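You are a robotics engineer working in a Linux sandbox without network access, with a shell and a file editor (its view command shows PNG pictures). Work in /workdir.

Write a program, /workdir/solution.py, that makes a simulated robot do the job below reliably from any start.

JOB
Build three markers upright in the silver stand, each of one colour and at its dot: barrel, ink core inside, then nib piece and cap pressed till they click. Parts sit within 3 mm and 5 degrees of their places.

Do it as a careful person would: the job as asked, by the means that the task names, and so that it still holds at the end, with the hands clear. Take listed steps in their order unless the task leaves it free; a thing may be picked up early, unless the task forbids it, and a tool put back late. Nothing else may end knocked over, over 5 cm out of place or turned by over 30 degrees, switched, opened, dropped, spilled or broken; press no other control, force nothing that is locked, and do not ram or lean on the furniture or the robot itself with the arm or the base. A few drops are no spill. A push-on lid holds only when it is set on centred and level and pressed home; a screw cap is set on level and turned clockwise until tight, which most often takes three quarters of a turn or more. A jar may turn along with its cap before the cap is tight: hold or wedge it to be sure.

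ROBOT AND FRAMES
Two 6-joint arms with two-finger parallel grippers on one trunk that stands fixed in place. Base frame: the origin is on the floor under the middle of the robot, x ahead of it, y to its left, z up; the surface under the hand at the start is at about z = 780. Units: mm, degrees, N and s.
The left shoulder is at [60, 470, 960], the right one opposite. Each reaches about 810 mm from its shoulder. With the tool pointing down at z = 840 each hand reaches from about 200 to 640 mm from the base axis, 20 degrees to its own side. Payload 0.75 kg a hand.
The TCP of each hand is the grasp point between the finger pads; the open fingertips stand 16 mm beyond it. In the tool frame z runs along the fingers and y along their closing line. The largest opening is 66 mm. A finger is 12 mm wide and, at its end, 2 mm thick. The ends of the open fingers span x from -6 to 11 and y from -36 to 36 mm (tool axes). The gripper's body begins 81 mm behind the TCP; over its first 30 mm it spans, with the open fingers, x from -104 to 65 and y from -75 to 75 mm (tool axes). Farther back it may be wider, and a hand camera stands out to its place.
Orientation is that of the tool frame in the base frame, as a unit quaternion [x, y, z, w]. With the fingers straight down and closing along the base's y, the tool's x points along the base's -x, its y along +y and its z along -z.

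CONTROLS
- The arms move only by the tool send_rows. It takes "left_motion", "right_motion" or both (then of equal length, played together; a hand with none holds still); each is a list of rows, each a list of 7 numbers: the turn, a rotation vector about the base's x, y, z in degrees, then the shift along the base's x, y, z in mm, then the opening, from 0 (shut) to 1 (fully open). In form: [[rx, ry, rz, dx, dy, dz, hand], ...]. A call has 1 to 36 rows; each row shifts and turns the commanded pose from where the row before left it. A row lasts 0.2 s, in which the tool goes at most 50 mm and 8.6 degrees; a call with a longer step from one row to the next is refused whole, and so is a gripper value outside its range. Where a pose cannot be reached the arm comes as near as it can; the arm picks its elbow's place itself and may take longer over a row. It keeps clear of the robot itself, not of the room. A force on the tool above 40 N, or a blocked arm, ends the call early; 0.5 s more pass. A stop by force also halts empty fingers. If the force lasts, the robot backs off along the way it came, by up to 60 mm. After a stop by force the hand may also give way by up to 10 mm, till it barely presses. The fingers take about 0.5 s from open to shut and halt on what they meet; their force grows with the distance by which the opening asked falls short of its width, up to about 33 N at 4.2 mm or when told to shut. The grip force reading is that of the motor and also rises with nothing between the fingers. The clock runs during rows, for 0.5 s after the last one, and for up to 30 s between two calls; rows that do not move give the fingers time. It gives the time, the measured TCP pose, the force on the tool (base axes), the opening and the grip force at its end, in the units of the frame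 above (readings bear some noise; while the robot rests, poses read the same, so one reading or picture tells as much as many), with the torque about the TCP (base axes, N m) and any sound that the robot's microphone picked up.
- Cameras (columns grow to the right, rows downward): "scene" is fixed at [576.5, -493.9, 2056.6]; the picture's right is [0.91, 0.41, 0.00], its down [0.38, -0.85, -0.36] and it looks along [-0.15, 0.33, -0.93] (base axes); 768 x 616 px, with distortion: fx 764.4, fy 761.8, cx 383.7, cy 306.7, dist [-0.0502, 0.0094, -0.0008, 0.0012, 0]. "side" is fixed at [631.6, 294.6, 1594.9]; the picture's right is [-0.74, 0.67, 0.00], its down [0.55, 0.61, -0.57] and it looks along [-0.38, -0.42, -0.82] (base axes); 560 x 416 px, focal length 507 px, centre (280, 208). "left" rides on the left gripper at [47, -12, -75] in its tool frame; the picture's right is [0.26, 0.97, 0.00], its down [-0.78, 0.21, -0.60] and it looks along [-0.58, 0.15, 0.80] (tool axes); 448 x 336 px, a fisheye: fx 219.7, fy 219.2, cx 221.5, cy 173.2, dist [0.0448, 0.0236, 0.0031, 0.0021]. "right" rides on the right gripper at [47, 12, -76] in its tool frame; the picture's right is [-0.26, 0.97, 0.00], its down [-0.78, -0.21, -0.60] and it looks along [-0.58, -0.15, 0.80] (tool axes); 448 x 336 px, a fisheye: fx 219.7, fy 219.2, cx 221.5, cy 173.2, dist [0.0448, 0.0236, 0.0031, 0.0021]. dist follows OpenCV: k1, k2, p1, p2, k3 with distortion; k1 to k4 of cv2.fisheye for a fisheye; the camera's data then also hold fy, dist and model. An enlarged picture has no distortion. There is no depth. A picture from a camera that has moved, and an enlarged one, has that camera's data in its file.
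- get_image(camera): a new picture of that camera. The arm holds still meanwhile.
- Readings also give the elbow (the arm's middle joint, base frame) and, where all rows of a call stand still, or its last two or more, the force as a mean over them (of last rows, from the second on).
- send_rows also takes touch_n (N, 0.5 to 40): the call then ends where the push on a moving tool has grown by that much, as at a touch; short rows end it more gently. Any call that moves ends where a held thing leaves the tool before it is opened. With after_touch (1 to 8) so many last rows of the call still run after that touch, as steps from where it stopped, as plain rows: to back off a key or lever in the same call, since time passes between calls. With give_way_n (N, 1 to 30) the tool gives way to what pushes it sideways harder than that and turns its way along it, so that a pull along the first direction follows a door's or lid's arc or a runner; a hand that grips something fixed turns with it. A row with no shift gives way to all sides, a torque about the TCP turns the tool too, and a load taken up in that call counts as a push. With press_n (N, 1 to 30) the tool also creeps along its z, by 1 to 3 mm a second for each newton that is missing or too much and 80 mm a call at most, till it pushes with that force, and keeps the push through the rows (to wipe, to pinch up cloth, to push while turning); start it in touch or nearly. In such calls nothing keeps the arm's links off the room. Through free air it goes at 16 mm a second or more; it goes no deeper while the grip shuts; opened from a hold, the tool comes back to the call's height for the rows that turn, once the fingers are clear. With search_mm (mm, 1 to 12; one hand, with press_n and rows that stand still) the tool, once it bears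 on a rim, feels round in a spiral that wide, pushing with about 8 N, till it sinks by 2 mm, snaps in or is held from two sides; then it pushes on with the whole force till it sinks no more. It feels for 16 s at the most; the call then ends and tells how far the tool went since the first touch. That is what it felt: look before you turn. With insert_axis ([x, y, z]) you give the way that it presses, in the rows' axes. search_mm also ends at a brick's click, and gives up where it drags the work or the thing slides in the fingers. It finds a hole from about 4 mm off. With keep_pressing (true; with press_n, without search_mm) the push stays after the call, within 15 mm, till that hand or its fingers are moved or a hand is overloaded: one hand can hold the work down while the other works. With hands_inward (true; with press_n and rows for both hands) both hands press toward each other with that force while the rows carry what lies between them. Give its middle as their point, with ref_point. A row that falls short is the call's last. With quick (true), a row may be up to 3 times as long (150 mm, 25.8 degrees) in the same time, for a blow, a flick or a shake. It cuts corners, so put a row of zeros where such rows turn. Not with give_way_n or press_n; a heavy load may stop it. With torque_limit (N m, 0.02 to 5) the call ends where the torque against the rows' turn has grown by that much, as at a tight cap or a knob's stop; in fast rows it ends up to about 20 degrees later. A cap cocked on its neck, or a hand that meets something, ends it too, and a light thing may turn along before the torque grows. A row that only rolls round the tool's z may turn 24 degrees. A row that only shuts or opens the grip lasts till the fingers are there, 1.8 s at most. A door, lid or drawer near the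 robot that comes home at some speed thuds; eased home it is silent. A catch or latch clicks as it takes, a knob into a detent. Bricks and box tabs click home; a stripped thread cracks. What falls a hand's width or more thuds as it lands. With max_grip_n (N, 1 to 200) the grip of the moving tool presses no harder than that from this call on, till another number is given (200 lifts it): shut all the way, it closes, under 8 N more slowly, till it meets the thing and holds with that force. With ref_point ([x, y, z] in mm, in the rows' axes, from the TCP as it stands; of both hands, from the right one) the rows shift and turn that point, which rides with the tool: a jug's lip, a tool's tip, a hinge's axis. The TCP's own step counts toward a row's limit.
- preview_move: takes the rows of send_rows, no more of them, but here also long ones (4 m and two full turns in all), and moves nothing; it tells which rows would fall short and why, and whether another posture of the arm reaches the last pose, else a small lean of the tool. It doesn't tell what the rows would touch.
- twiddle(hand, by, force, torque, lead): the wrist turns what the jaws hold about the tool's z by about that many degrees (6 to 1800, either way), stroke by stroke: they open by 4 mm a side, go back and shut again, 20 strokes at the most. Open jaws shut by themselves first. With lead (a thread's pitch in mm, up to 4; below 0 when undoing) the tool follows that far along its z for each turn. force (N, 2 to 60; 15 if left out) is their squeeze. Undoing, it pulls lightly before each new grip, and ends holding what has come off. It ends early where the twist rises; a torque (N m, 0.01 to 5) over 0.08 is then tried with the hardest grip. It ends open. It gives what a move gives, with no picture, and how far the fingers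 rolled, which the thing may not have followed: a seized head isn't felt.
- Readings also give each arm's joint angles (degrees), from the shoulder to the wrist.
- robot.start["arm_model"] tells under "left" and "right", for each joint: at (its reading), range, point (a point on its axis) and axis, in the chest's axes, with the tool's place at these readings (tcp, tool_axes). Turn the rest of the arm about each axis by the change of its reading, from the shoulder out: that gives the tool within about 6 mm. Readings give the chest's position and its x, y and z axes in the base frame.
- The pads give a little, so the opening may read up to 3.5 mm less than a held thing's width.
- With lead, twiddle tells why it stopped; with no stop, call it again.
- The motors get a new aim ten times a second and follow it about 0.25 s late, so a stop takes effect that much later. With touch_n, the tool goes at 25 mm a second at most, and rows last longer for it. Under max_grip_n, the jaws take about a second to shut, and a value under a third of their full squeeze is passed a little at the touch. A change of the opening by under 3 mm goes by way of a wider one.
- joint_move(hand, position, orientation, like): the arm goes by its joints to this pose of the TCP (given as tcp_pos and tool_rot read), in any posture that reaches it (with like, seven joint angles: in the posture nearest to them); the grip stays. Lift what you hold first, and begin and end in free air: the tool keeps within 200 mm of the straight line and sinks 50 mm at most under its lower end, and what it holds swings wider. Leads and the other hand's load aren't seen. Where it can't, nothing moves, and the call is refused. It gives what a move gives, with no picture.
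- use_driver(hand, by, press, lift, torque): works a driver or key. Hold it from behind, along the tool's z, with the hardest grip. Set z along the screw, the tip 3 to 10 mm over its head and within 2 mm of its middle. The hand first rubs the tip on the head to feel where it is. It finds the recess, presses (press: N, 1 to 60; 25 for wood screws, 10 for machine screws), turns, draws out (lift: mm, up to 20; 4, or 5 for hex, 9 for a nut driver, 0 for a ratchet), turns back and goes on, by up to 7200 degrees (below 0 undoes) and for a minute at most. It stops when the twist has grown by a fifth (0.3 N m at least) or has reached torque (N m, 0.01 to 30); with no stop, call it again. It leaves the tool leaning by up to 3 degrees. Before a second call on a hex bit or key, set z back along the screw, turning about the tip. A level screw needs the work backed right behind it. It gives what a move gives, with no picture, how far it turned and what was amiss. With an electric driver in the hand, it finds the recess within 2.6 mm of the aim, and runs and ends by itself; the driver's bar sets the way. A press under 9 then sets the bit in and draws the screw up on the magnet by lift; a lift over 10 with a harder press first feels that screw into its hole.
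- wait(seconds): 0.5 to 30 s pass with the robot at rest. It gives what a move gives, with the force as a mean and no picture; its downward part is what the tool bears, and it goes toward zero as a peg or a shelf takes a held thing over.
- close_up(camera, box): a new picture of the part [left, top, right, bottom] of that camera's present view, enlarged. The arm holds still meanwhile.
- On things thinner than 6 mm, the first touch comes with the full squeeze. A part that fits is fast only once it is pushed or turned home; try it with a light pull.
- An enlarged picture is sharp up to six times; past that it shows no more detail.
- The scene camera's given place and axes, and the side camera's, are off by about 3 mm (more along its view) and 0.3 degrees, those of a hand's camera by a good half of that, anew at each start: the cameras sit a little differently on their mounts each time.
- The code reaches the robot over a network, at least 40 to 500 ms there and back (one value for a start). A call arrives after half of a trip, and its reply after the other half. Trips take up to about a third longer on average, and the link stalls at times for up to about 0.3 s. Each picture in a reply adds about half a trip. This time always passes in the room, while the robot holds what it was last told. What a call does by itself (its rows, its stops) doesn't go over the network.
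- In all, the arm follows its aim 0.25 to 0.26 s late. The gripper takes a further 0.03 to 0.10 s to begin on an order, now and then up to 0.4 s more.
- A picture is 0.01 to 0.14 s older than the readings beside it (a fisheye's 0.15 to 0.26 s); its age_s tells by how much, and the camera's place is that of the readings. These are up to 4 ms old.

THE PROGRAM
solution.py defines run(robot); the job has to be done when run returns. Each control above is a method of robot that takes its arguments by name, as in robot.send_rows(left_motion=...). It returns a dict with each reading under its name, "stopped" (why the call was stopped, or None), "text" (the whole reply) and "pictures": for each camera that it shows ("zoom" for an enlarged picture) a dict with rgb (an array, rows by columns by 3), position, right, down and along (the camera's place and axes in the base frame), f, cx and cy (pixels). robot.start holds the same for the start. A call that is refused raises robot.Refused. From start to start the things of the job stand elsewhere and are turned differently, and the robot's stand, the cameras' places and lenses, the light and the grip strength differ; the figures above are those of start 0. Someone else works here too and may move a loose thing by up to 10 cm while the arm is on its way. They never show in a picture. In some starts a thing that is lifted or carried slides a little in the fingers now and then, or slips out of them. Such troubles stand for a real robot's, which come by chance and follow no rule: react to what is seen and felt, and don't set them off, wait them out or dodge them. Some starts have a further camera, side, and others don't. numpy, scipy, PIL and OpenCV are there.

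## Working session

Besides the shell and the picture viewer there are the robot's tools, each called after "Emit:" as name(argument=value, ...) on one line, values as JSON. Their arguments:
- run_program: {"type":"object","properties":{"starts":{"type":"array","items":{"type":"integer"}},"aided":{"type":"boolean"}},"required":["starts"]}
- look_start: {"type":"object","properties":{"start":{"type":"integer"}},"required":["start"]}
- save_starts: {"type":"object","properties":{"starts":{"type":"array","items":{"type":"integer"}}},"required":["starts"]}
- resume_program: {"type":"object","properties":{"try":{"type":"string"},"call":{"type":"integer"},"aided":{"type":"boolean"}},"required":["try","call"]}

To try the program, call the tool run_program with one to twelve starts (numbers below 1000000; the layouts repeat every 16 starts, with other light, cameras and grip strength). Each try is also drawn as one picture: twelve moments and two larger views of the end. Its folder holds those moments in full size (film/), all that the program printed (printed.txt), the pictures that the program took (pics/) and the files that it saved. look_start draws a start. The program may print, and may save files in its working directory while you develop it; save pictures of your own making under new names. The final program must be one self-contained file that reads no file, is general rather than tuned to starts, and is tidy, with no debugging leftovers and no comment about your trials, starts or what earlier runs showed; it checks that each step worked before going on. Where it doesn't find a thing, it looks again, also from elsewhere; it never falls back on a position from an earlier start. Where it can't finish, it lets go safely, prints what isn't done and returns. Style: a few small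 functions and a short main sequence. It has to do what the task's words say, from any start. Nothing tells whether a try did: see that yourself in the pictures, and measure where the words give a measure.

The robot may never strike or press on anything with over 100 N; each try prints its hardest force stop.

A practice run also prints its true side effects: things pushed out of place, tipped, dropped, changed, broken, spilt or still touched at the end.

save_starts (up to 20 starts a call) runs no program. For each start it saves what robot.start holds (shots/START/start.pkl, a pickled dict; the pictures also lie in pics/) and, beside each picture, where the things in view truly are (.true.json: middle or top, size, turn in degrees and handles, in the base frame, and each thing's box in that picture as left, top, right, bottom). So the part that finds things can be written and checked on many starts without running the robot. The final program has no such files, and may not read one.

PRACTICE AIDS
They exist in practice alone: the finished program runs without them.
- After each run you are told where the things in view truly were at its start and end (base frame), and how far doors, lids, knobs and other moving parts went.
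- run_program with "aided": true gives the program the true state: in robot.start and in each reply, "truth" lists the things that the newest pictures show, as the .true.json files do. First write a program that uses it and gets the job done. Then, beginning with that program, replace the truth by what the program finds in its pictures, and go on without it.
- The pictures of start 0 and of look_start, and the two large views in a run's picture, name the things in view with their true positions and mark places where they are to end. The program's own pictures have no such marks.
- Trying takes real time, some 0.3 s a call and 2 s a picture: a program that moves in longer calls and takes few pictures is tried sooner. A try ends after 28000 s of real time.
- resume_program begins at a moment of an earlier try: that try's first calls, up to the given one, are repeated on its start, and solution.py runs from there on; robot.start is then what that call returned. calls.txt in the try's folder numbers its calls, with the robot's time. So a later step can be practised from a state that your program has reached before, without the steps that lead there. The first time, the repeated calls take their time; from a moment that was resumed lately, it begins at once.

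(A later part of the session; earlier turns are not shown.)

```bash
cd /workdir && cat src/c_parts.py src/d_bench.py
```

```text
# ------------------------------------------------------------------- parts

# Hue, its tolerance, and the saturations between which a colour begins, all in log chroma.
COLOURS = {'red': (-5, 28, .5, .75), 'purple': (55, 35, .15, .35), 'blue': (128, 37, .15, .35)}
TINTED, DARK, PLAIN = range(3)
# Each kind as a stack of cones from its foot up: height and radius at both ends, and the surface.
SHAPES = {
    'barrel': [(0, 5.7, .8, 6.5, TINTED), (.8, 6.5, 50, 6.5, TINTED), (50, 6.5, 72, 6.5, PLAIN),
               (72, 6.5, 100, 6.5, TINTED)],
    'core': [(0, 3.1, 1, 4.1, TINTED), (1, 4.1, 77, 4.1, TINTED), (77, 4.1, 78, 3.1, TINTED)],
    'nib': [(0, 3.4, 1.4, 4.5, DARK), (1.4, 4.5, 10, 4.5, DARK), (10, 6.5, 14, 6.5, TINTED),
            (14, 4.85, 25.8, 4.85, DARK), (25.8, 4.85, 27.3, 3.3, DARK), (27.3, 2.25, 31, 2.2, TINTED),
            (31, 2.2, 37, .6, TINTED)],
    'cap': [(0, 7, 33.8, 7, TINTED), (33.8, 7, 35, 6, TINTED)],
}
DOT = [(27.95, 7, 28, 7, TINTED)]  # a dot of the stand, from the level of the holes' bottom
SEATS = {'barrel': 0, 'core': 12, 'nib': 90, 'cap': 104}  # height of each part's foot in the marker


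def across(axis, first=None):
    """Two unit vectors square to the axis and to each other; the first is level unless it is given."""
    if first is None:
        first = np.cross(UP if abs(axis[2]) < .99 else [0, 1, 0], axis)
    first = unit(first - (first @ axis) * axis)
    return np.array([first, np.cross(axis, first)])


class Part:
    """A part, or a marker as far as it is built."""

    def __init__(self, kind, colour, foot, axis=UP, shape=None):
        self.kind, self.colour, self.foot, self.axis = kind, colour, np.array(foot, float), axis
        self.shape = shape or SHAPES[kind]
        self.length, self.radius = self.shape[-1][2], max(cone[1] for cone in self.shape)
        self.upright = axis[2] > .9

    def __str__(self):
        return f'{self.colour} {self.kind}'

    def at(self, height):
        return self.foot + np.multiply.outer(height, self.axis)

    def ends(self):
        return self.at([0, self.length])

    def placed(self, foot, axis=None):
        return Part(self.kind, self.colour, foot, self.axis if axis is None else axis, self.shape)

    def turned(self, twist, pivot):
        axis = spin(twist) @ self.axis
        return self.placed(self.at(pivot) - pivot * axis, axis)

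    def fitted_with(self, kind):
        """The marker as it looks once a part of this kind is on it."""
        seat, shape = SEATS[kind], self.shape
        if kind == 'cap':
            shape = [cone for cone in shape if cone[0] < seat]
        added = [(z0 + seat, r0, z1 + seat, r1, surface) for z0, r0, z1, r1, surface in SHAPES[kind]]
        return Part('marker', self.colour, self.foot, self.axis, shape + [c for c in added if c[0] >= shape[-1][2]])

    def cones(self):
        """Each cone as the points of its two rims, with its surface."""
        angles = np.linspace(0, 2 * np.pi, 32, endpoint=False)
        rim = np.c_[np.cos(angles), np.sin(angles)] @ across(self.axis)
        return [(np.vstack([self.at(z0) + r0 * rim, self.at(z1) + r1 * rim]), surface)
                for z0, r0, z1, r1, surface in self.shape]

    def block(self):
        """The room that it takes, as a row for distances()."""
        span = self.length * self.axis[:2]
        top = self.ends()[:, 2].max() + self.radius * np.hypot(*self.axis[:2])
        return [*self.at(self.length / 2)[:2], heading(span), np.hypot(*span) / 2, 0, self.radius, top]


def distances(points, blocks):
    """From each point to each upright block: x, y, heading, half length, half width, corner radius, top."""
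    x, y, yaw, length, width, radius, top = np.transpose(blocks)
    flat = (points[:, :1] - x + 1j * (points[:, 1:2] - y)) * np.exp(-1j * np.radians(yaw))

    def outside(a, b):
        return np.hypot(np.maximum(a, 0), np.maximum(b, 0)) + np.minimum(np.maximum(a, b), 0)
    return outside(outside(np.abs(flat.real) - length, np.abs(flat.imag) - width) - radius, points[:, 2:] - top)


# ----------------------------------------------------------- seeing a part

def chroma(rgb):
    """Colours as complex numbers, whose angle is the hue and whose size the saturation."""
    red, green, blue = np.moveaxis(np.log(rgb + 6.), -1, 0)
    return red - green + 1j * (blue - green)


def likeness(view, colour):
    """For each pixel, how much it looks like each kind of surface of a part of this colour."""
    if colour not in view.cache:
        rgb = cv2.GaussianBlur(np.float32(view.rgb), (0, 0), .8)
        hue, tolerance, faint, full = COLOURS[colour]
        tone = chroma(rgb)
        tinted = (np.clip((tolerance - np.abs(np.angle(tone, deg=True) - hue)) / 12, 0, 1)
                  * np.clip((np.abs(tone) - faint) / (full - faint), 0, 1))
        dark = np.clip((79 - rgb.max(2)) / 35, 0, 1) * (1 - tinted)
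        view.cache[colour] = np.float32(np.dstack([tinted, dark, 1 - tinted - dark]))
    return view.cache[colour]


def inkiness(view, scale):
    """For each pixel, how much darker (0 to 1) it is than the ground around a dot that it may belong to."""
    if 'ink' not in view.cache:
        grey = cv2.GaussianBlur(np.float32(view.rgb.min(2)), (0, 0), 1)
        around = cv2.morphologyEx(grey, cv2.MORPH_CLOSE, np.ones((int(19 * scale),) * 2))
        within = cv2.erode(grey, np.ones((int(4 * scale),) * 2))
        view.cache['ink'] = ((around - grey) / np.maximum(around - within, .08 * around + 1))[..., None]
    return view.cache['ink']


def outline(view, part, floor):
    """Points of the part above floor where the view should show an edge, their normals, and the surface inside."""
    others = [other for other in view.parts if other.kind != part.kind]
    cones = [(points, surface, owner) for owner in (part, *others) for points, surface in owner.cones()]
    cones.sort(key=lambda cone: -abs((cone[0].mean(0) - view.place) @ part.axis))
    cones += [(points, PLAIN, None) for points in view.blinds]
    labels, edges = np.zeros(view.rgb.shape[:2], np.uint8), []
    for label, (points, surface, owner) in enumerate(cones, 1):
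        pixels = np.clip(view.project(points), -2e4, 2e4)
        hull = cv2.convexHull(np.float32(pixels), returnPoints=False)[:, 0]
        cv2.fillConvexPoly(labels, np.int32(16 * pixels[hull]), label, shift=4)
        if owner is part:
            ring = points[np.r_[hull, hull[0]]]
            walk = np.r_[0, np.cumsum(np.linalg.norm(np.diff(ring, axis=0), axis=1))]
            stops = np.arange(.4, walk[-1], .8)
            edges.append([[np.interp(stops + d, walk, c) for c in ring.T] for d in (0, .1)] + [[0 * stops + label] * 3])
    points, ahead, own = np.concatenate(edges, 2).transpose(0, 2, 1)
    pixels, own = view.project(points), own[:, 0].astype(int)
    normals = unit(view.project(ahead) - pixels)[:, ::-1] * [1, -1]
    sides = np.rint(pixels + 2 * np.array([-normals, normals])).astype(int)
    inner, outer = labels[tuple(np.clip(sides[..., ::-1], 0, np.array(labels.shape) - 1).transpose(2, 0, 1))]
    surfaces = np.array([PLAIN] + [cone[1] for cone in cones])
    keep = (view.shows(pixels, 4) & (points[:, 2] > floor) & (inner <= own) & (outer < own)
            & (surfaces[outer] != surfaces[own]))
    return points[keep], normals[keep], surfaces[own[keep]]


def contrast(view, part, pixels, normals, surfaces):
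    """How much the picture looks like the surface just inside these pixels, and just outside."""
    scale = view.scale(part.foot)
    pixels = pixels + max(1.5, scale) * np.array([-normals, normals])[:, None]
    if part.kind == 'dot':
        return view.sample(inkiness(view, scale), pixels)[..., 0]
    return (view.sample(likeness(view, part.colour), pixels) * np.eye(3)[surfaces]).sum(-1)


def match(view, part, shifts, floor):
    """How well the part's outline suits the picture (up to 1) at each of the shifts."""
    points, normals, surfaces = outline(view, part, floor)
    if len(points) < 15:
        return np.zeros(len(shifts))
    points, normals, surfaces = (a[::len(points) // 100 + 1] for a in (points, normals, surfaces))
    pixels = view.project(points + shifts[:, None])
    inner, outer = contrast(view, part, pixels, normals, surfaces)
    weights = np.where(surfaces == TINTED, 1, .4)
    return ((inner - outer) * view.shows(pixels)) @ weights / weights.sum()


def slide(views, guesses, shifts, floor):
    """The guess and shift that suit the pictures best: how well they do, and the part there."""
    scores = np.mean([[match(view, guess, shifts, floor) for guess in guesses] for view in views], 0)
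    best, shift = np.unravel_index((scores - .002 * np.linalg.norm(shifts, axis=1)).argmax(), scores.shape)
    return scores[best, shift], guesses[best].placed(guesses[best].foot + shifts[shift])


def find_edges(view, part, width, floor):
    """The outline's points and normals, with how far out (pixels) and how clearly an edge is seen near each."""
    points, normals, surfaces = outline(view, part, floor)
    if len(points) < 15:
        return points, normals, 0. * surfaces, 0. * surfaces
    steps = np.linspace(-1, 1, 25) * max(2.5, width * view.scale(part.foot))
    pixels = view.project(points) + steps[:, None, None] * normals
    image = cv2.GaussianBlur(np.float32(view.rgb), (0, 0), max(.7, steps[-1] / 12))
    rise = np.linalg.norm(view.sample(image, pixels + normals) - view.sample(image, pixels - normals), axis=-1)
    inner, outer = contrast(view, part, pixels, normals, surfaces)
    best = np.clip((rise * (.1 + inner) * (1.1 - outer)).argmax(0), 2, 22)
    column, around = np.arange(len(points)), np.array([[-1], [0], [1]])
    best += rise[best + around, column].argmax(0) - 1
    before, peak, after = rise[best + around, column]
    fraction = np.clip((after - before) / np.maximum(4 * peak - 2 * before - 2 * after, 1e-6), -1, 1)
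    clear = np.clip(peak / 25, 0, 1) * np.clip(inner - outer, 0, 1)[best, column] * (peak >= np.maximum(before, after))
    return points, normals, steps[best] + fraction * (steps[1] - steps[0]), clear


def refine(views, start, freedom, pivot, floor):
    """Fits the part to the edges in the pictures; gives how well it then suits them, and the part.

    Each row of freedom is a shift (mm) and a turn (degrees) about the height pivot by which the pose may be off.
    """
    part, amounts = start, np.zeros(len(freedom))
    for width in (2, 1.2, .7, .5, .5):
        rows = []
        for view in views:
            points, normals, misses, clear = find_edges(view, part, width, floor)
            motions = freedom[:, None, :3] + np.cross(np.radians(freedom[:, None, 3:]), points - part.at(pivot))
            slopes = 100 * ((view.project(points + motions / 100) - view.project(points)) * normals).sum(-1)
            rows.append(np.c_[np.c_[slopes.T, misses] / max(.5, width * view.scale(part.foot) / 6), clear])
        rows, step = np.vstack(rows), 0 * amounts
        slopes, misses, clear = rows[:, :-2], rows[:, -2], rows[:, -1]
        for spread in (4, 2, 1, 1):
            weighted = slopes.T * clear / (1 + ((misses - slopes @ step) / spread) ** 2) / 4
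            step = np.linalg.solve(weighted @ slopes + np.eye(len(step)), weighted @ misses - amounts)
        amounts = amounts + step
        shift, twist = np.split(amounts @ freedom, 2)
        part = start.placed(start.foot + shift).turned(twist, pivot)
    return slide(views, [part], np.zeros((1, 3)), floor)


def freedom(shifts, twists=()):
    """Rows for refine() from vectors by which a part may be shifted, and others by which it may be turned."""
    return np.array([[*v, 0, 0, 0] for v in shifts] + [[0, 0, 0, *v] for v in twists], float)


def grid(step, *reaches):
    """Shifts, step mm apart, up to each of the vectors either way."""
    counts = [round(np.linalg.norm(reach) / step) for reach in reaches]
    return np.array(list(product(*(np.linspace(-1, 1, 2 * n + 1) for n in counts)))) @ np.array(reaches, float)


# ------------------------------------------------------------------- bench

SPOTS = np.array([[x, y, 0.] for x in (-16, 8) for y in (-55, 0, 55)])  # the stand's dots, then their holes
HOLE_DEPTH = 28
# The board, the stand, the holders and the pegs, from the stand's middle: x, y, half length, half width, top.
JIG = [(-15, 0, 100, 250, BOARD_Z), (0, 0, 30, 80, STAND_Z)] + [
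    (x, side * y, half, half, top) for y in (118, 170, 222)
    for x, side, half, top in ((40, 1, 13, 813), (40, -1, 11, 813), (-60, 1, 11, 803), (-60, -1, 4.5, 803))]
TABLE, ROBOT_PLATE = [0, 0, 0, 2000, 2000, 0, TABLE_Z], [0, 0, 0, 172, 700, 0, 835]


class Bench:
    """The robot's arms and what it knows of the things before it."""

    def __init__(self, robot):
        self.robot, self.arms = robot, [Arm(robot, side) for side in SIDES]
        self.loose, self.markers, self.holes = {}, {}, {}
        self.due = {colour: list(SHAPES) for colour in COLOURS}
        self.origin = self.axes = self.scene = None

    def point(self, x, y, z):
        """A place given from the stand's middle, at the height z."""
        return self.origin + self.axes @ [x, y, z - STAND_Z]

    def fixtures(self):
        jig = [[*self.point(x, y, top)[:2], heading(self.axes[:, 0]), *halves, 0, top] for x, y, *halves, top in JIG]
        return [TABLE, *jig, ROBOT_PLATE]

    def parts(self):
        return [*self.loose.values(), *self.markers.values()]

    def blocks(self, but=None):
        return self.fixtures() + [part.block() for part in self.parts() if part is not but]

    def ceiling(self):
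        """The height above which a hand is clear of everything."""
        return max([BOARD_Z + 100] + [part.block()[-1] for part in self.parts()]) + 22

    def floor(self, part):
        """The height below which an upright part is hidden in its holder."""
        blocks = np.array(self.fixtures())
        return blocks[distances(part.foot[None] * [1, 1, 0], blocks)[0] < -3, -1].max() + 1 if part.upright else 0

    def other(self, arm):
        return self.arms[arm is self.arms[0]]

    def clear_way(self, arm):
        self.other(arm).park(self.ceiling())

    def park(self):
        for arm in self.arms:
            arm.park(self.ceiling())

    def picture(self, camera, box=None):
        if box is None:
            return View(self.robot.get_image(camera=camera)['pictures'][camera])
        return View(self.robot.close_up(camera=camera, box=[int(v) for v in box])['pictures']['zoom'])


def find_spots(view, centre, half, step):
    """Middles of the dark or coloured discs that could be dots and holes of the stand."""
    ticks = np.arange(-half, half, step)
    points = centre + np.stack(np.meshgrid(ticks, ticks, 0), -1)[:, :, 0]
    pixels = view.project(points)
    grey = cv2.GaussianBlur(np.float32(view.sample(view.rgb, pixels).min(2) * view.shows(pixels)), (0, 0), 1)
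    around = cv2.morphologyEx(grey, cv2.MORPH_CLOSE, np.ones((int(19 / step),) * 2))
    within = cv2.erode(grey, np.ones((int(9 / step),) * 2))
    dark = (2 * grey < around + within) & (within < .92 * around)
    _, labels, stats, _ = cv2.connectedComponentsWithStats(dark.astype(np.uint8))
    spots = []
    for i, (_, _, width, height, area) in enumerate(stats):
        if 45 < area * step ** 2 < 240 and area > .68 * width * height and .7 < width / height < 1.43:
            spots.append(points[labels == i].mean(0))
    return np.reshape(spots, (-1, 3))


def match_spots(model, spots, slack, degrees):
    """Lays the model onto the spots by a level shift, turn and scale; gives the numbers of those that pair up."""
    m, s = model[:, :2] @ [1, 1j], spots[:, :2] @ [1, 1j]
    best = (np.inf, np.zeros((2, 0), int))
    for a, b in ((0, 2), (3, 5), (0, 1), (1, 2), (3, 4), (4, 5)):
        for i, j in zip(*np.nonzero(np.abs(np.abs((s - s[:, None]) / (m[b] - m[a])) - 1) < slack)):
            factor = (s[j] - s[i]) / (m[b] - m[a])
            if abs(np.angle(factor, deg=True)) < degrees:
                misses = np.abs(((m - m[a]) * factor + s[i])[:, None] - s)
                near = np.flatnonzero(misses.min(1) < 6)
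                cost = np.minimum(misses.min(1), 6).sum()
                best = min(best, (cost, np.array([near, misses.argmin(1)[near]])), key=lambda b: b[0])
    return best[1]


def name_dots(view, spots):
    """How well the first three spots suit as the dots, and the number of each colour's dot."""
    tones = chroma(view.sample(view.rgb, view.project(np.array([spots[:3], (spots[:3] + spots[3:]) / 2]))))
    hues = np.exp(1j * np.radians([hue for hue, *_ in COLOURS.values()]))
    return max((((tones[0] - tones[1])[list(dots)] / hues).real.sum(), dots) for dots in permutations(range(3)))


def find_stand(bench):
    """Finds where the stand is and which hole belongs to which colour."""
    bench.scene = bench.picture('scene')
    size = np.array(bench.scene.rgb.shape[1::-1])
    sources = [('scene', np.r_[size * .2, size * .8]), ('scene', None), ('side', None)]
    for camera, box in sources[:2 + ('side' in bench.robot.start['pictures'])]:
        view = bench.picture(camera, box)
        spots = find_spots(view, np.array([430, 0, STAND_Z]), 330, 1.)
        spots = spots[match_spots(SPOTS, spots, .08, 91)[1]]
        if len(spots) == len(SPOTS):
            spots = max(spots, spots[::-1], key=lambda order: name_dots(view, order))
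            bench.axes = rot('z', heading((spots[2::3] - spots[::3]).sum(0)) - 90)
            bench.origin = spots.mean(0) - bench.axes @ SPOTS.mean(0)
            for colour, dot in zip(COLOURS, name_dots(view, spots)[1]):
                spot, bench.holes[colour] = bench.origin + SPOTS[[dot, dot + 3]] @ bench.axes.T
                bench.markers[colour] = Part('dot', colour, spot - HOLE_DEPTH * UP, UP, DOT)
            return
    raise Trouble('the stand is not to be seen')


def sight_stand(arm, model):
    """Adds the stand's spots, as the hand's camera sees them now, to the arm's calibration."""
    view, others = arm.look(), arm.sightings
    for half, step, slack, degrees in ((130, .5, .2, 23), (80, .4, .1, 10)):
        spots = find_spots(arm.mount(view, arm.errors), model.mean(0), half, step)
        known, seen = match_spots(model, spots, slack, degrees)
        if len(known) < 5:
            return
        arm.sightings = others + [(view, model[known], view.project(spots[seen]))]
        arm.calibrate()


def sight_fingers(arm):
    """Adds the corners of the open fingers, which stay dark in all its pictures, to the arm's calibration."""
    grey, ticks = np.float32(np.max([view.rgb for view, _, _ in arm.sightings], (0, 3))), np.arange(-14, 14, .2)
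    corners = []
    for corner in CORNERS:
        near, beyond = arm.pixels(arm.place_of(np.array([corner, corner + [1, -.012 * corner[1], 1]])), arm.q)
        pixels = near + np.dstack(np.meshgrid(ticks, ticks))
        shades = arm.camera.sample(grey, pixels)
        dark = pixels[shades < np.percentile(shades, [5, 50]) @ [.55, .45]]
        reach = dark @ unit(beyond - near)
        corners.append(dark[reach > reach.max() - .3].mean(0))
    arm.corners = np.array(corners)
    arm.calibrate()


def calibrate(bench, arm):
    """Learns the arm's errors by looking at the stand from postures as unlike as can be."""
    bench.clear_way(arm)
    headings = bearing(arm, bench.origin) + np.arange(-80, 81, 20)
    poses = [look.pose for look in looks(arm, bench.origin, headings, (25, 40, 55), bench.ceiling() + 5)]
    postures = np.array([inverse(arm.side, *pose) for pose in poses]) * [2, 2, 2, .7, 1, .5]
    novelty = -np.linalg.norm(postures - postures.mean(0), axis=1)
    for count in range(14):
        best = novelty.argmax()
        arm.travel(*poses[best], bench.ceiling() + 5)
        sight_stand(arm, bench.origin + SPOTS @ bench.axes.T)
        if len(arm.sightings) == 7:
            return sight_fingers(arm)
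        novelty = np.minimum(novelty if count else np.inf, np.linalg.norm(postures - postures[best], axis=1))
    raise Trouble(f'the {arm.side} hand does not see the stand')
```

```bash
cd /workdir && cat src/e_plan.py src/f_survey.py
```

```text
# ---------------------------------------------------------------- planning

Look = namedtuple('Look', 'cost pose sight')
Hold = namedtuple('Hold', 'cost p R opening')
Plan = namedtuple('Plan', 'cost arm part grasp direct')
# For each kind: the width that is gripped and how near to its foot the fingertips come; the height in the marker
# at which it meets what guides it, and how well it is lined up there; how far it goes in at first, and in all.
Step = namedtuple('Step', 'width grip mouth tolerance entry depth')
STEPS = {'barrel': Step(13, 70, HOLE_DEPTH, .55, 6, 27), 'core': Step(8, 62, 100, .9, 7, 58),
         'nib': Step(9.7, 16.5, 100, .9, 5, 10), 'cap': Step(14, 15, 117, .9, 5, 13)}
CLICKING = ('nib', 'cap')
PLAY = 14  # how much wider than a part the fingers open


def bearing(arm, point):
    return heading(point - shoulder(arm.side))


def strain(arm, p, R, stretch=38):
    """How awkward a pose is for the arm; endless where it is out of range."""
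    true = inverse(arm.side, p, R)
    q = true - arm.errors[:6]
    if true[2] < stretch or (q < JOINT_RANGE[0]).any() or (q > JOINT_RANGE[1]).any():
        return np.inf
    return (max(0, 68 - q[2]) / 10) ** 2 + (max(0, 42 - q[4]) / 16) ** 2 + (q[3] / 90) ** 2 + (q[5] / 120) ** 2


def crowding(p, R, gap, blocks):
    """How near the hand comes to the blocks; endless where it would touch one."""
    points = gripper(gap)
    margins = .3 + .07 * (FINGERTIP_Z - points[:, 2:])
    room = (distances(p + points @ R.T, blocks) - margins).min(0)
    return np.inf if room.min() < 0 else ((np.maximum(7 - room, 0) / 3) ** 2).sum()


def looks(arm, point, headings, slopes, ceiling, distance=170):
    """Poses above the ceiling from which the hand's camera sees the point, at these headings and slopes."""
    for yaw, slope, off in product(headings, slopes, (5,) if arm.held else (20, 35, 50, 62)):
        sight, R = tool(yaw, slope)[:, 2], tool(yaw, slope - off)
        p = point - distance * sight - R @ arm.camera.in_tool[0]
        p += sight * max(0, ceiling - arm.lowest(p, R)) / sight[2]
        if (cost := strain(arm, p, R) + ((off - 30) / 25) ** 2) < np.inf:
            yield Look(cost, (p, R), sight)


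def hidden(look, point, blocks):
    """A cost for blocks that are in, or near, the line of sight."""
    return max(0, 10 - distances(point - np.outer(np.arange(20, 160, 4), look.sight), blocks).min()) / 2


def best_hold(arm, held, part, blocks, ceiling):
    """The easiest pose and opening of the hand for having a part, lying in it as held, at the place of part."""
    in_hand = np.vstack([across(held.axis, np.array([0, 1., 0])), held.axis])
    in_room = np.vstack([across(part.axis), part.axis]).T
    turns = [in_room @ rot('z', degrees) @ in_hand for degrees in range(0, 360, 10 if part.upright else 180)]
    poses = [(part.foot - R @ held.foot, R) for R in turns]
    step, lift, best = STEPS[part.kind], max(ceiling - part.foot[2], 50) * UP, Hold(np.inf, None, None, None)
    costs = [(strain(arm, p, R) + strain(arm, p + step.depth * UP, R, 0)) / 2 for p, R in poses]
    for i in np.argsort(costs):
        p, R = poses[i]
        if costs[i] < best.cost and max(strain(arm, p + share * lift, R, 0) for share in (.3, .6, 1)) < np.inf:
            for extra, opening in ((0, step.width + PLAY), (6, step.width + PLAY / 2)):
                if costs[i] + extra < best.cost:
                    hold = Hold(costs[i] + extra + crowding(p, R, opening, blocks), p, R, opening)
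                    best = min(best, hold, key=lambda hold: hold.cost)
    return best


def goal_of(bench, part):
    """The part where the hand is to let go of it."""
    step, hole = STEPS[part.kind], bench.holes[part.colour]
    return part.placed(hole + (step.mouth - step.depth - HOLE_DEPTH) * UP, UP)


def grasps(part, grips):
    """Ways in which the part may lie in the hand, each with a cost; the fingertips come down to one of the grips."""
    for grip, tilt, depth in product(grips, np.arange(-105, 106, 7.5), (8,) if part.upright else (8, 10.5, 13)):
        axis = tool(0, tilt)[2]
        height = grip + max(0, (depth - FINGERTIP_Z) * axis[2]) + 6 * abs(axis[0])
        cost = (tilt / 60) ** 2 + (max(0, abs(tilt) - 55) / 20) ** 2 + 4 * (tilt < 0) + depth - 8
        yield cost, part.placed([PAD[0], 0, depth] - height * axis, axis)


def plan_transfer(bench, part, direct=True):
    """The best arm and grasp for taking the part to its marker or, if not direct, just for moving it."""
    best = Plan(np.inf, None, part, None, direct)
    legs = [(part, bench.blocks(but=part))] + direct * [(goal_of(bench, part), bench.blocks(bench.markers[part.colour]))]
    grips = [STEPS[part.kind].grip] if direct or part.upright else np.linspace(-3, part.length - 16, 5)
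    for (cost, grasp), arm in product(sorted(grasps(part, grips), key=lambda g: g[0]), bench.arms):
        for where, blocks in legs:
            if cost < best.cost:
                cost += best_hold(arm, grasp, where, blocks, bench.ceiling()).cost
        if cost < best.cost:
            best = Plan(cost, arm, part, grasp, direct)
    return best


def plan_next(bench, parts):
    """The plan for the easiest of the parts; one that can't go straight to its marker is moved to a better place."""
    for direct, limit in ((True, 35), (False, np.inf)):
        plan = min((plan_transfer(bench, part, direct) for part in parts), key=lambda plan: plan.cost)
        if plan.cost < limit:
            return plan
    raise Trouble(f'the {parts[0]} is out of reach')


def free_place(bench, arm):
    """A place on the board for the held part, standing or lying, from which it is easy to take, and the hold."""
    part, blocks, options = arm.held, bench.blocks(), []
    spots = [bench.point(x, y, BOARD_Z) for x in (-88, -55, -15) for y in range(-210, 211, 15)]
    rooms = distances(np.array(spots), blocks[2:]).min(1)
    costs = np.maximum(45 - rooms, 0) + np.abs(np.linalg.norm(spots - shoulder(arm.side), axis=1) - 500) / 10
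    for spot in np.array(spots)[np.argsort(costs)[:4]]:
        for axis in [UP] + [rot('z', yaw)[0] for yaw in range(0, 360, 45)]:
            place = part.placed(spot if axis is UP else spot + part.radius * UP - part.length / 2 * axis, axis)
            hold = best_hold(arm, part, place, blocks, bench.ceiling())
            if hold.cost < 35 and distances(place.at(np.arange(0, part.length, 5)), blocks[2:]).min() > 12:
                options.append((hold.cost + min(plan_transfer(bench, place).cost, 60), place, hold))
    if not options:
        raise Trouble(f'there is no place to set the {part} down')
    return min(options, key=lambda option: option[0])[1:]


# ------------------------------------------------------------------ survey

# The heights on each kind at which a patch of its colour has its middle: when it stands, and when it lies.
PATCHES = {'barrel': ((40, 90), (25, 86)), 'core': ((56,), (39,)), 'nib': ((14,), (12,)), 'cap': ((26,), (17.5,))}
NIB_SLOPE = .13  # a lying nib piece rests on its collar and on the end of its neck
X, Y = np.eye(3)[:2]


def scene_mosaic(bench, ahead, aside):
    """Close-ups of the scene camera, joined into one picture of the table about the stand."""
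    scene, size = bench.scene, np.array([2 * aside, ahead + 200])
    mosaic = View(dict(rgb=np.zeros((*2 * size[::-1], 3), np.uint8), position=scene.place, right=-bench.axes[:, 1],
                       down=-bench.axes[:, 0], along=-UP, f=2 * (scene.place[2] - BOARD_Z), cx=0, cy=0))
    mosaic.lens[:2, 2] = -mosaic.project(bench.point(ahead, aside, BOARD_Z))
    points = mosaic.on_plane(np.dstack(np.meshgrid(*map(np.arange, 2 * size))), BOARD_Z)
    for strip in np.array_split(points, 2):
        for tile in np.array_split(strip, 3, axis=1):
            corners = scene.project(tile[[0, 0, -1, -1], [0, -1, 0, -1]])
            box = np.clip([corners.min(0) - 3, corners.max(0) + 3], 0, scene.rgb.shape[1::-1])
            if np.ptp(box, axis=0).min() > 30:
                view = bench.picture('scene', box.ravel())
                pixels = view.project(points)
                shown = view.shows(pixels)
                mosaic.rgb[shown] = view.sample(view.rgb, pixels)[shown]
    return mosaic


def look_at(bench, points, margin, headings=None, slopes=(40, 50)):
    """A close-up of the points by the hand that gets it most easily, or None."""
    middle, blocks = points.mean(0), bench.blocks()
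    blocks = [block for block in blocks if distances(middle[None], [block]) > 8]
    options = [(look.cost + hidden(look, middle, blocks) + np.linalg.norm(middle - shoulder(arm.side)) / 100, arm, look)
               for arm in bench.arms
               for look in looks(arm, middle, headings or bearing(arm, middle) + np.arange(-40, 41, 20), slopes,
                                 bench.ceiling())]
    if not options:
        return None
    _, arm, look = min(options, key=lambda option: option[0])
    bench.clear_way(arm)
    arm.travel(*look.pose, bench.ceiling())
    return arm.zoom(points, margin)


def overviews(bench):
    """Pictures to search in: the scene camera's, then the hands' from several places, then a wider one."""
    bench.park()
    yield scene_mosaic(bench, 170, 400)
    for y, x in product((270, 90, -90, -270), (-70, 70)):
        if view := look_at(bench, bench.point(x, y, BOARD_Z)[None], 130, slopes=(10, 25)):
            yield view
    bench.park()
    yield scene_mosaic(bench, 400, 600)


def patches(bench, view):
    """The pixels and the colour of each patch of a part's size: first those near the board, side by side."""
    found = []
    for colour in COLOURS:
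        tinted = np.uint8(likeness(view, colour)[..., TINTED] > .5)
        count, labels, stats, middles = cv2.connectedComponentsWithStats(
            cv2.morphologyEx(tinted, cv2.MORPH_CLOSE, np.ones((5, 5))))
        for i in range(1, count):
            place = view.on_plane(middles[i], BOARD_Z)
            area = stats[i, cv2.CC_STAT_AREA] / view.scale(place) ** 2
            if 14 < area < 2000:
                order = max(60, distances(place[None], bench.fixtures()[1:2])[0, 0]), place[1] > 0, -area
                found.append((order, (np.argwhere(labels == i)[:, ::-1], colour)))
    return [patch for _, patch in sorted(found, key=lambda entry: entry[0])]


def known(bench, view, pixels, colour):
    """Whether a patch is the colour's dot or belongs to a part that has been found."""
    dot = bench.holes[colour] + bench.axes @ (SPOTS[0] - SPOTS[3])
    lines = [part.at(np.arange(0, part.length, 2)) for part in bench.parts() if part.colour == colour]
    points = np.vstack([dot, *lines])
    return np.linalg.norm(view.project(points) - pixels.mean(0), axis=1).min() < 8 * view.scale(dot)


def guesses(bench, view, pixels, colour):
    """Parts that could show as this patch: standing, lying, or leaning on the board's edge."""
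    flat = view.on_plane(pixels, BOARD_Z)
    along = np.linalg.svd(flat - flat.mean(0), full_matrices=False)[2][0]
    surfaces = np.array(bench.fixtures()[:3])
    for kind in bench.due[colour]:
        part, (standing, lying) = Part(kind, colour, UP), PATCHES[kind]
        ways = [along, -along] + (kind == 'nib') * [np.cross(UP, along), np.cross(along, UP)]
        rests = [(height, height, UP) for height in standing] + [
            (height, part.radius, unit(way - (kind == 'nib') * NIB_SLOPE * UP)) for height in lying for way in ways]
        for level, (height, rise, axis) in product(surfaces[:, -1], rests):
            middle = view.on_plane(pixels.mean(0), level + rise)
            edges = distances(middle[None] * [1, 1, 0], surfaces)[0]
            if surfaces[edges < -10, -1].max() <= level <= surfaces[edges < 10, -1].max():
                yield part.placed(middle - height * axis, axis)
        for height, way in product(lying, ways):
            middle = view.on_plane(pixels.mean(0), TABLE_Z + part.radius + 3)
            foot, top = distances(part.placed(middle - height * way, way).ends() * [1, 1, 0], surfaces[1:2])[:, 0]
            if min(foot, top) < 4 < max(foot, top):
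                axis = unit(way + np.sign(foot - top) * (BOARD_Z - TABLE_Z) / part.length * UP)
                yield part.placed(middle - height * axis, axis)


def settle(bench, view, part):
    """Refines the pose of a part at rest."""
    twists = across(part.axis) * ([[.5], [.5]] if part.upright else [[5], [8]])
    return refine([view], part, freedom(2 * np.eye(3), twists), part.length / 2, bench.floor(part))


def find_opening(bench, cap):
    """The lying cap with its foot at its open end; its closed end is evenly shaded and less dark."""
    ways = sorted([cap, cap.placed(cap.at(cap.length), -cap.axis)],
                  key=lambda way: -distances(way.at([-5]), bench.blocks()[1:]).min())
    for way, other in (ways, ways[::-1]):
        if view := look_at(bench, way.ends(), 8, [*heading(way.axis) + np.arange(-45, 46, 15)], (45, 55)):
            _, seen = settle(bench, view, slide([view], [way], grid(1, 6 * X, 6 * Y), 0)[1])
            end, side = (view.sample(view.rgb.max(2), view.project(points))
                         for points in (seen.foot + grid(.5, *3.3 * across(seen.axis)), seen.at(np.arange(14, 30))))
            dark, bright = np.percentile(end, [8, 92])
            return way if bright > 1.4 * dark or dark < .24 * np.median(side) else other
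    return cap


def identify(bench, overview, pixels, colour):
    """Finds out with a hand's camera which part a patch is and just how it rests."""
    ranked = sorted((slide([overview], [guess], grid(1, 8 * X, 8 * Y), bench.floor(guess))
                     for guess in guesses(bench, overview, pixels, colour)), key=lambda fit: -fit[0])[:12]
    if not ranked or ranked[0][0] < .2:
        return None
    view = look_at(bench, np.vstack([guess.ends() for _, guess in ranked[:3]]), 22)
    if view is None:
        return None
    fits = []
    for prior, guess in ranked:
        score, guess = slide([view], [guess], grid(1, 6 * X, 6 * Y), bench.floor(guess))
        if score > .15:
            fits.append((prior, *settle(bench, view, guess)))
    _, score, part = max(fits, key=lambda fit: fit[0] + 3 * fit[1], default=(0, 0, None))
    if score < .35:
        return None
    return find_opening(bench, part) if part.kind == 'cap' and not part.upright else part


def survey(bench, wanted):
    """Searches till the wanted parts, given by kind and colour, are found or there is nowhere left to look."""
    for view in overviews(bench):
        for pixels, colour in patches(bench, view):
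            missing = any(key not in bench.loose for key in wanted if key[1] == colour)
            if missing and not known(bench, view, pixels, colour):
                if part := identify(bench, view, pixels, colour):
                    bench.loose[part.kind, colour] = part
        if all(key in bench.loose for key in wanted):
            return
```

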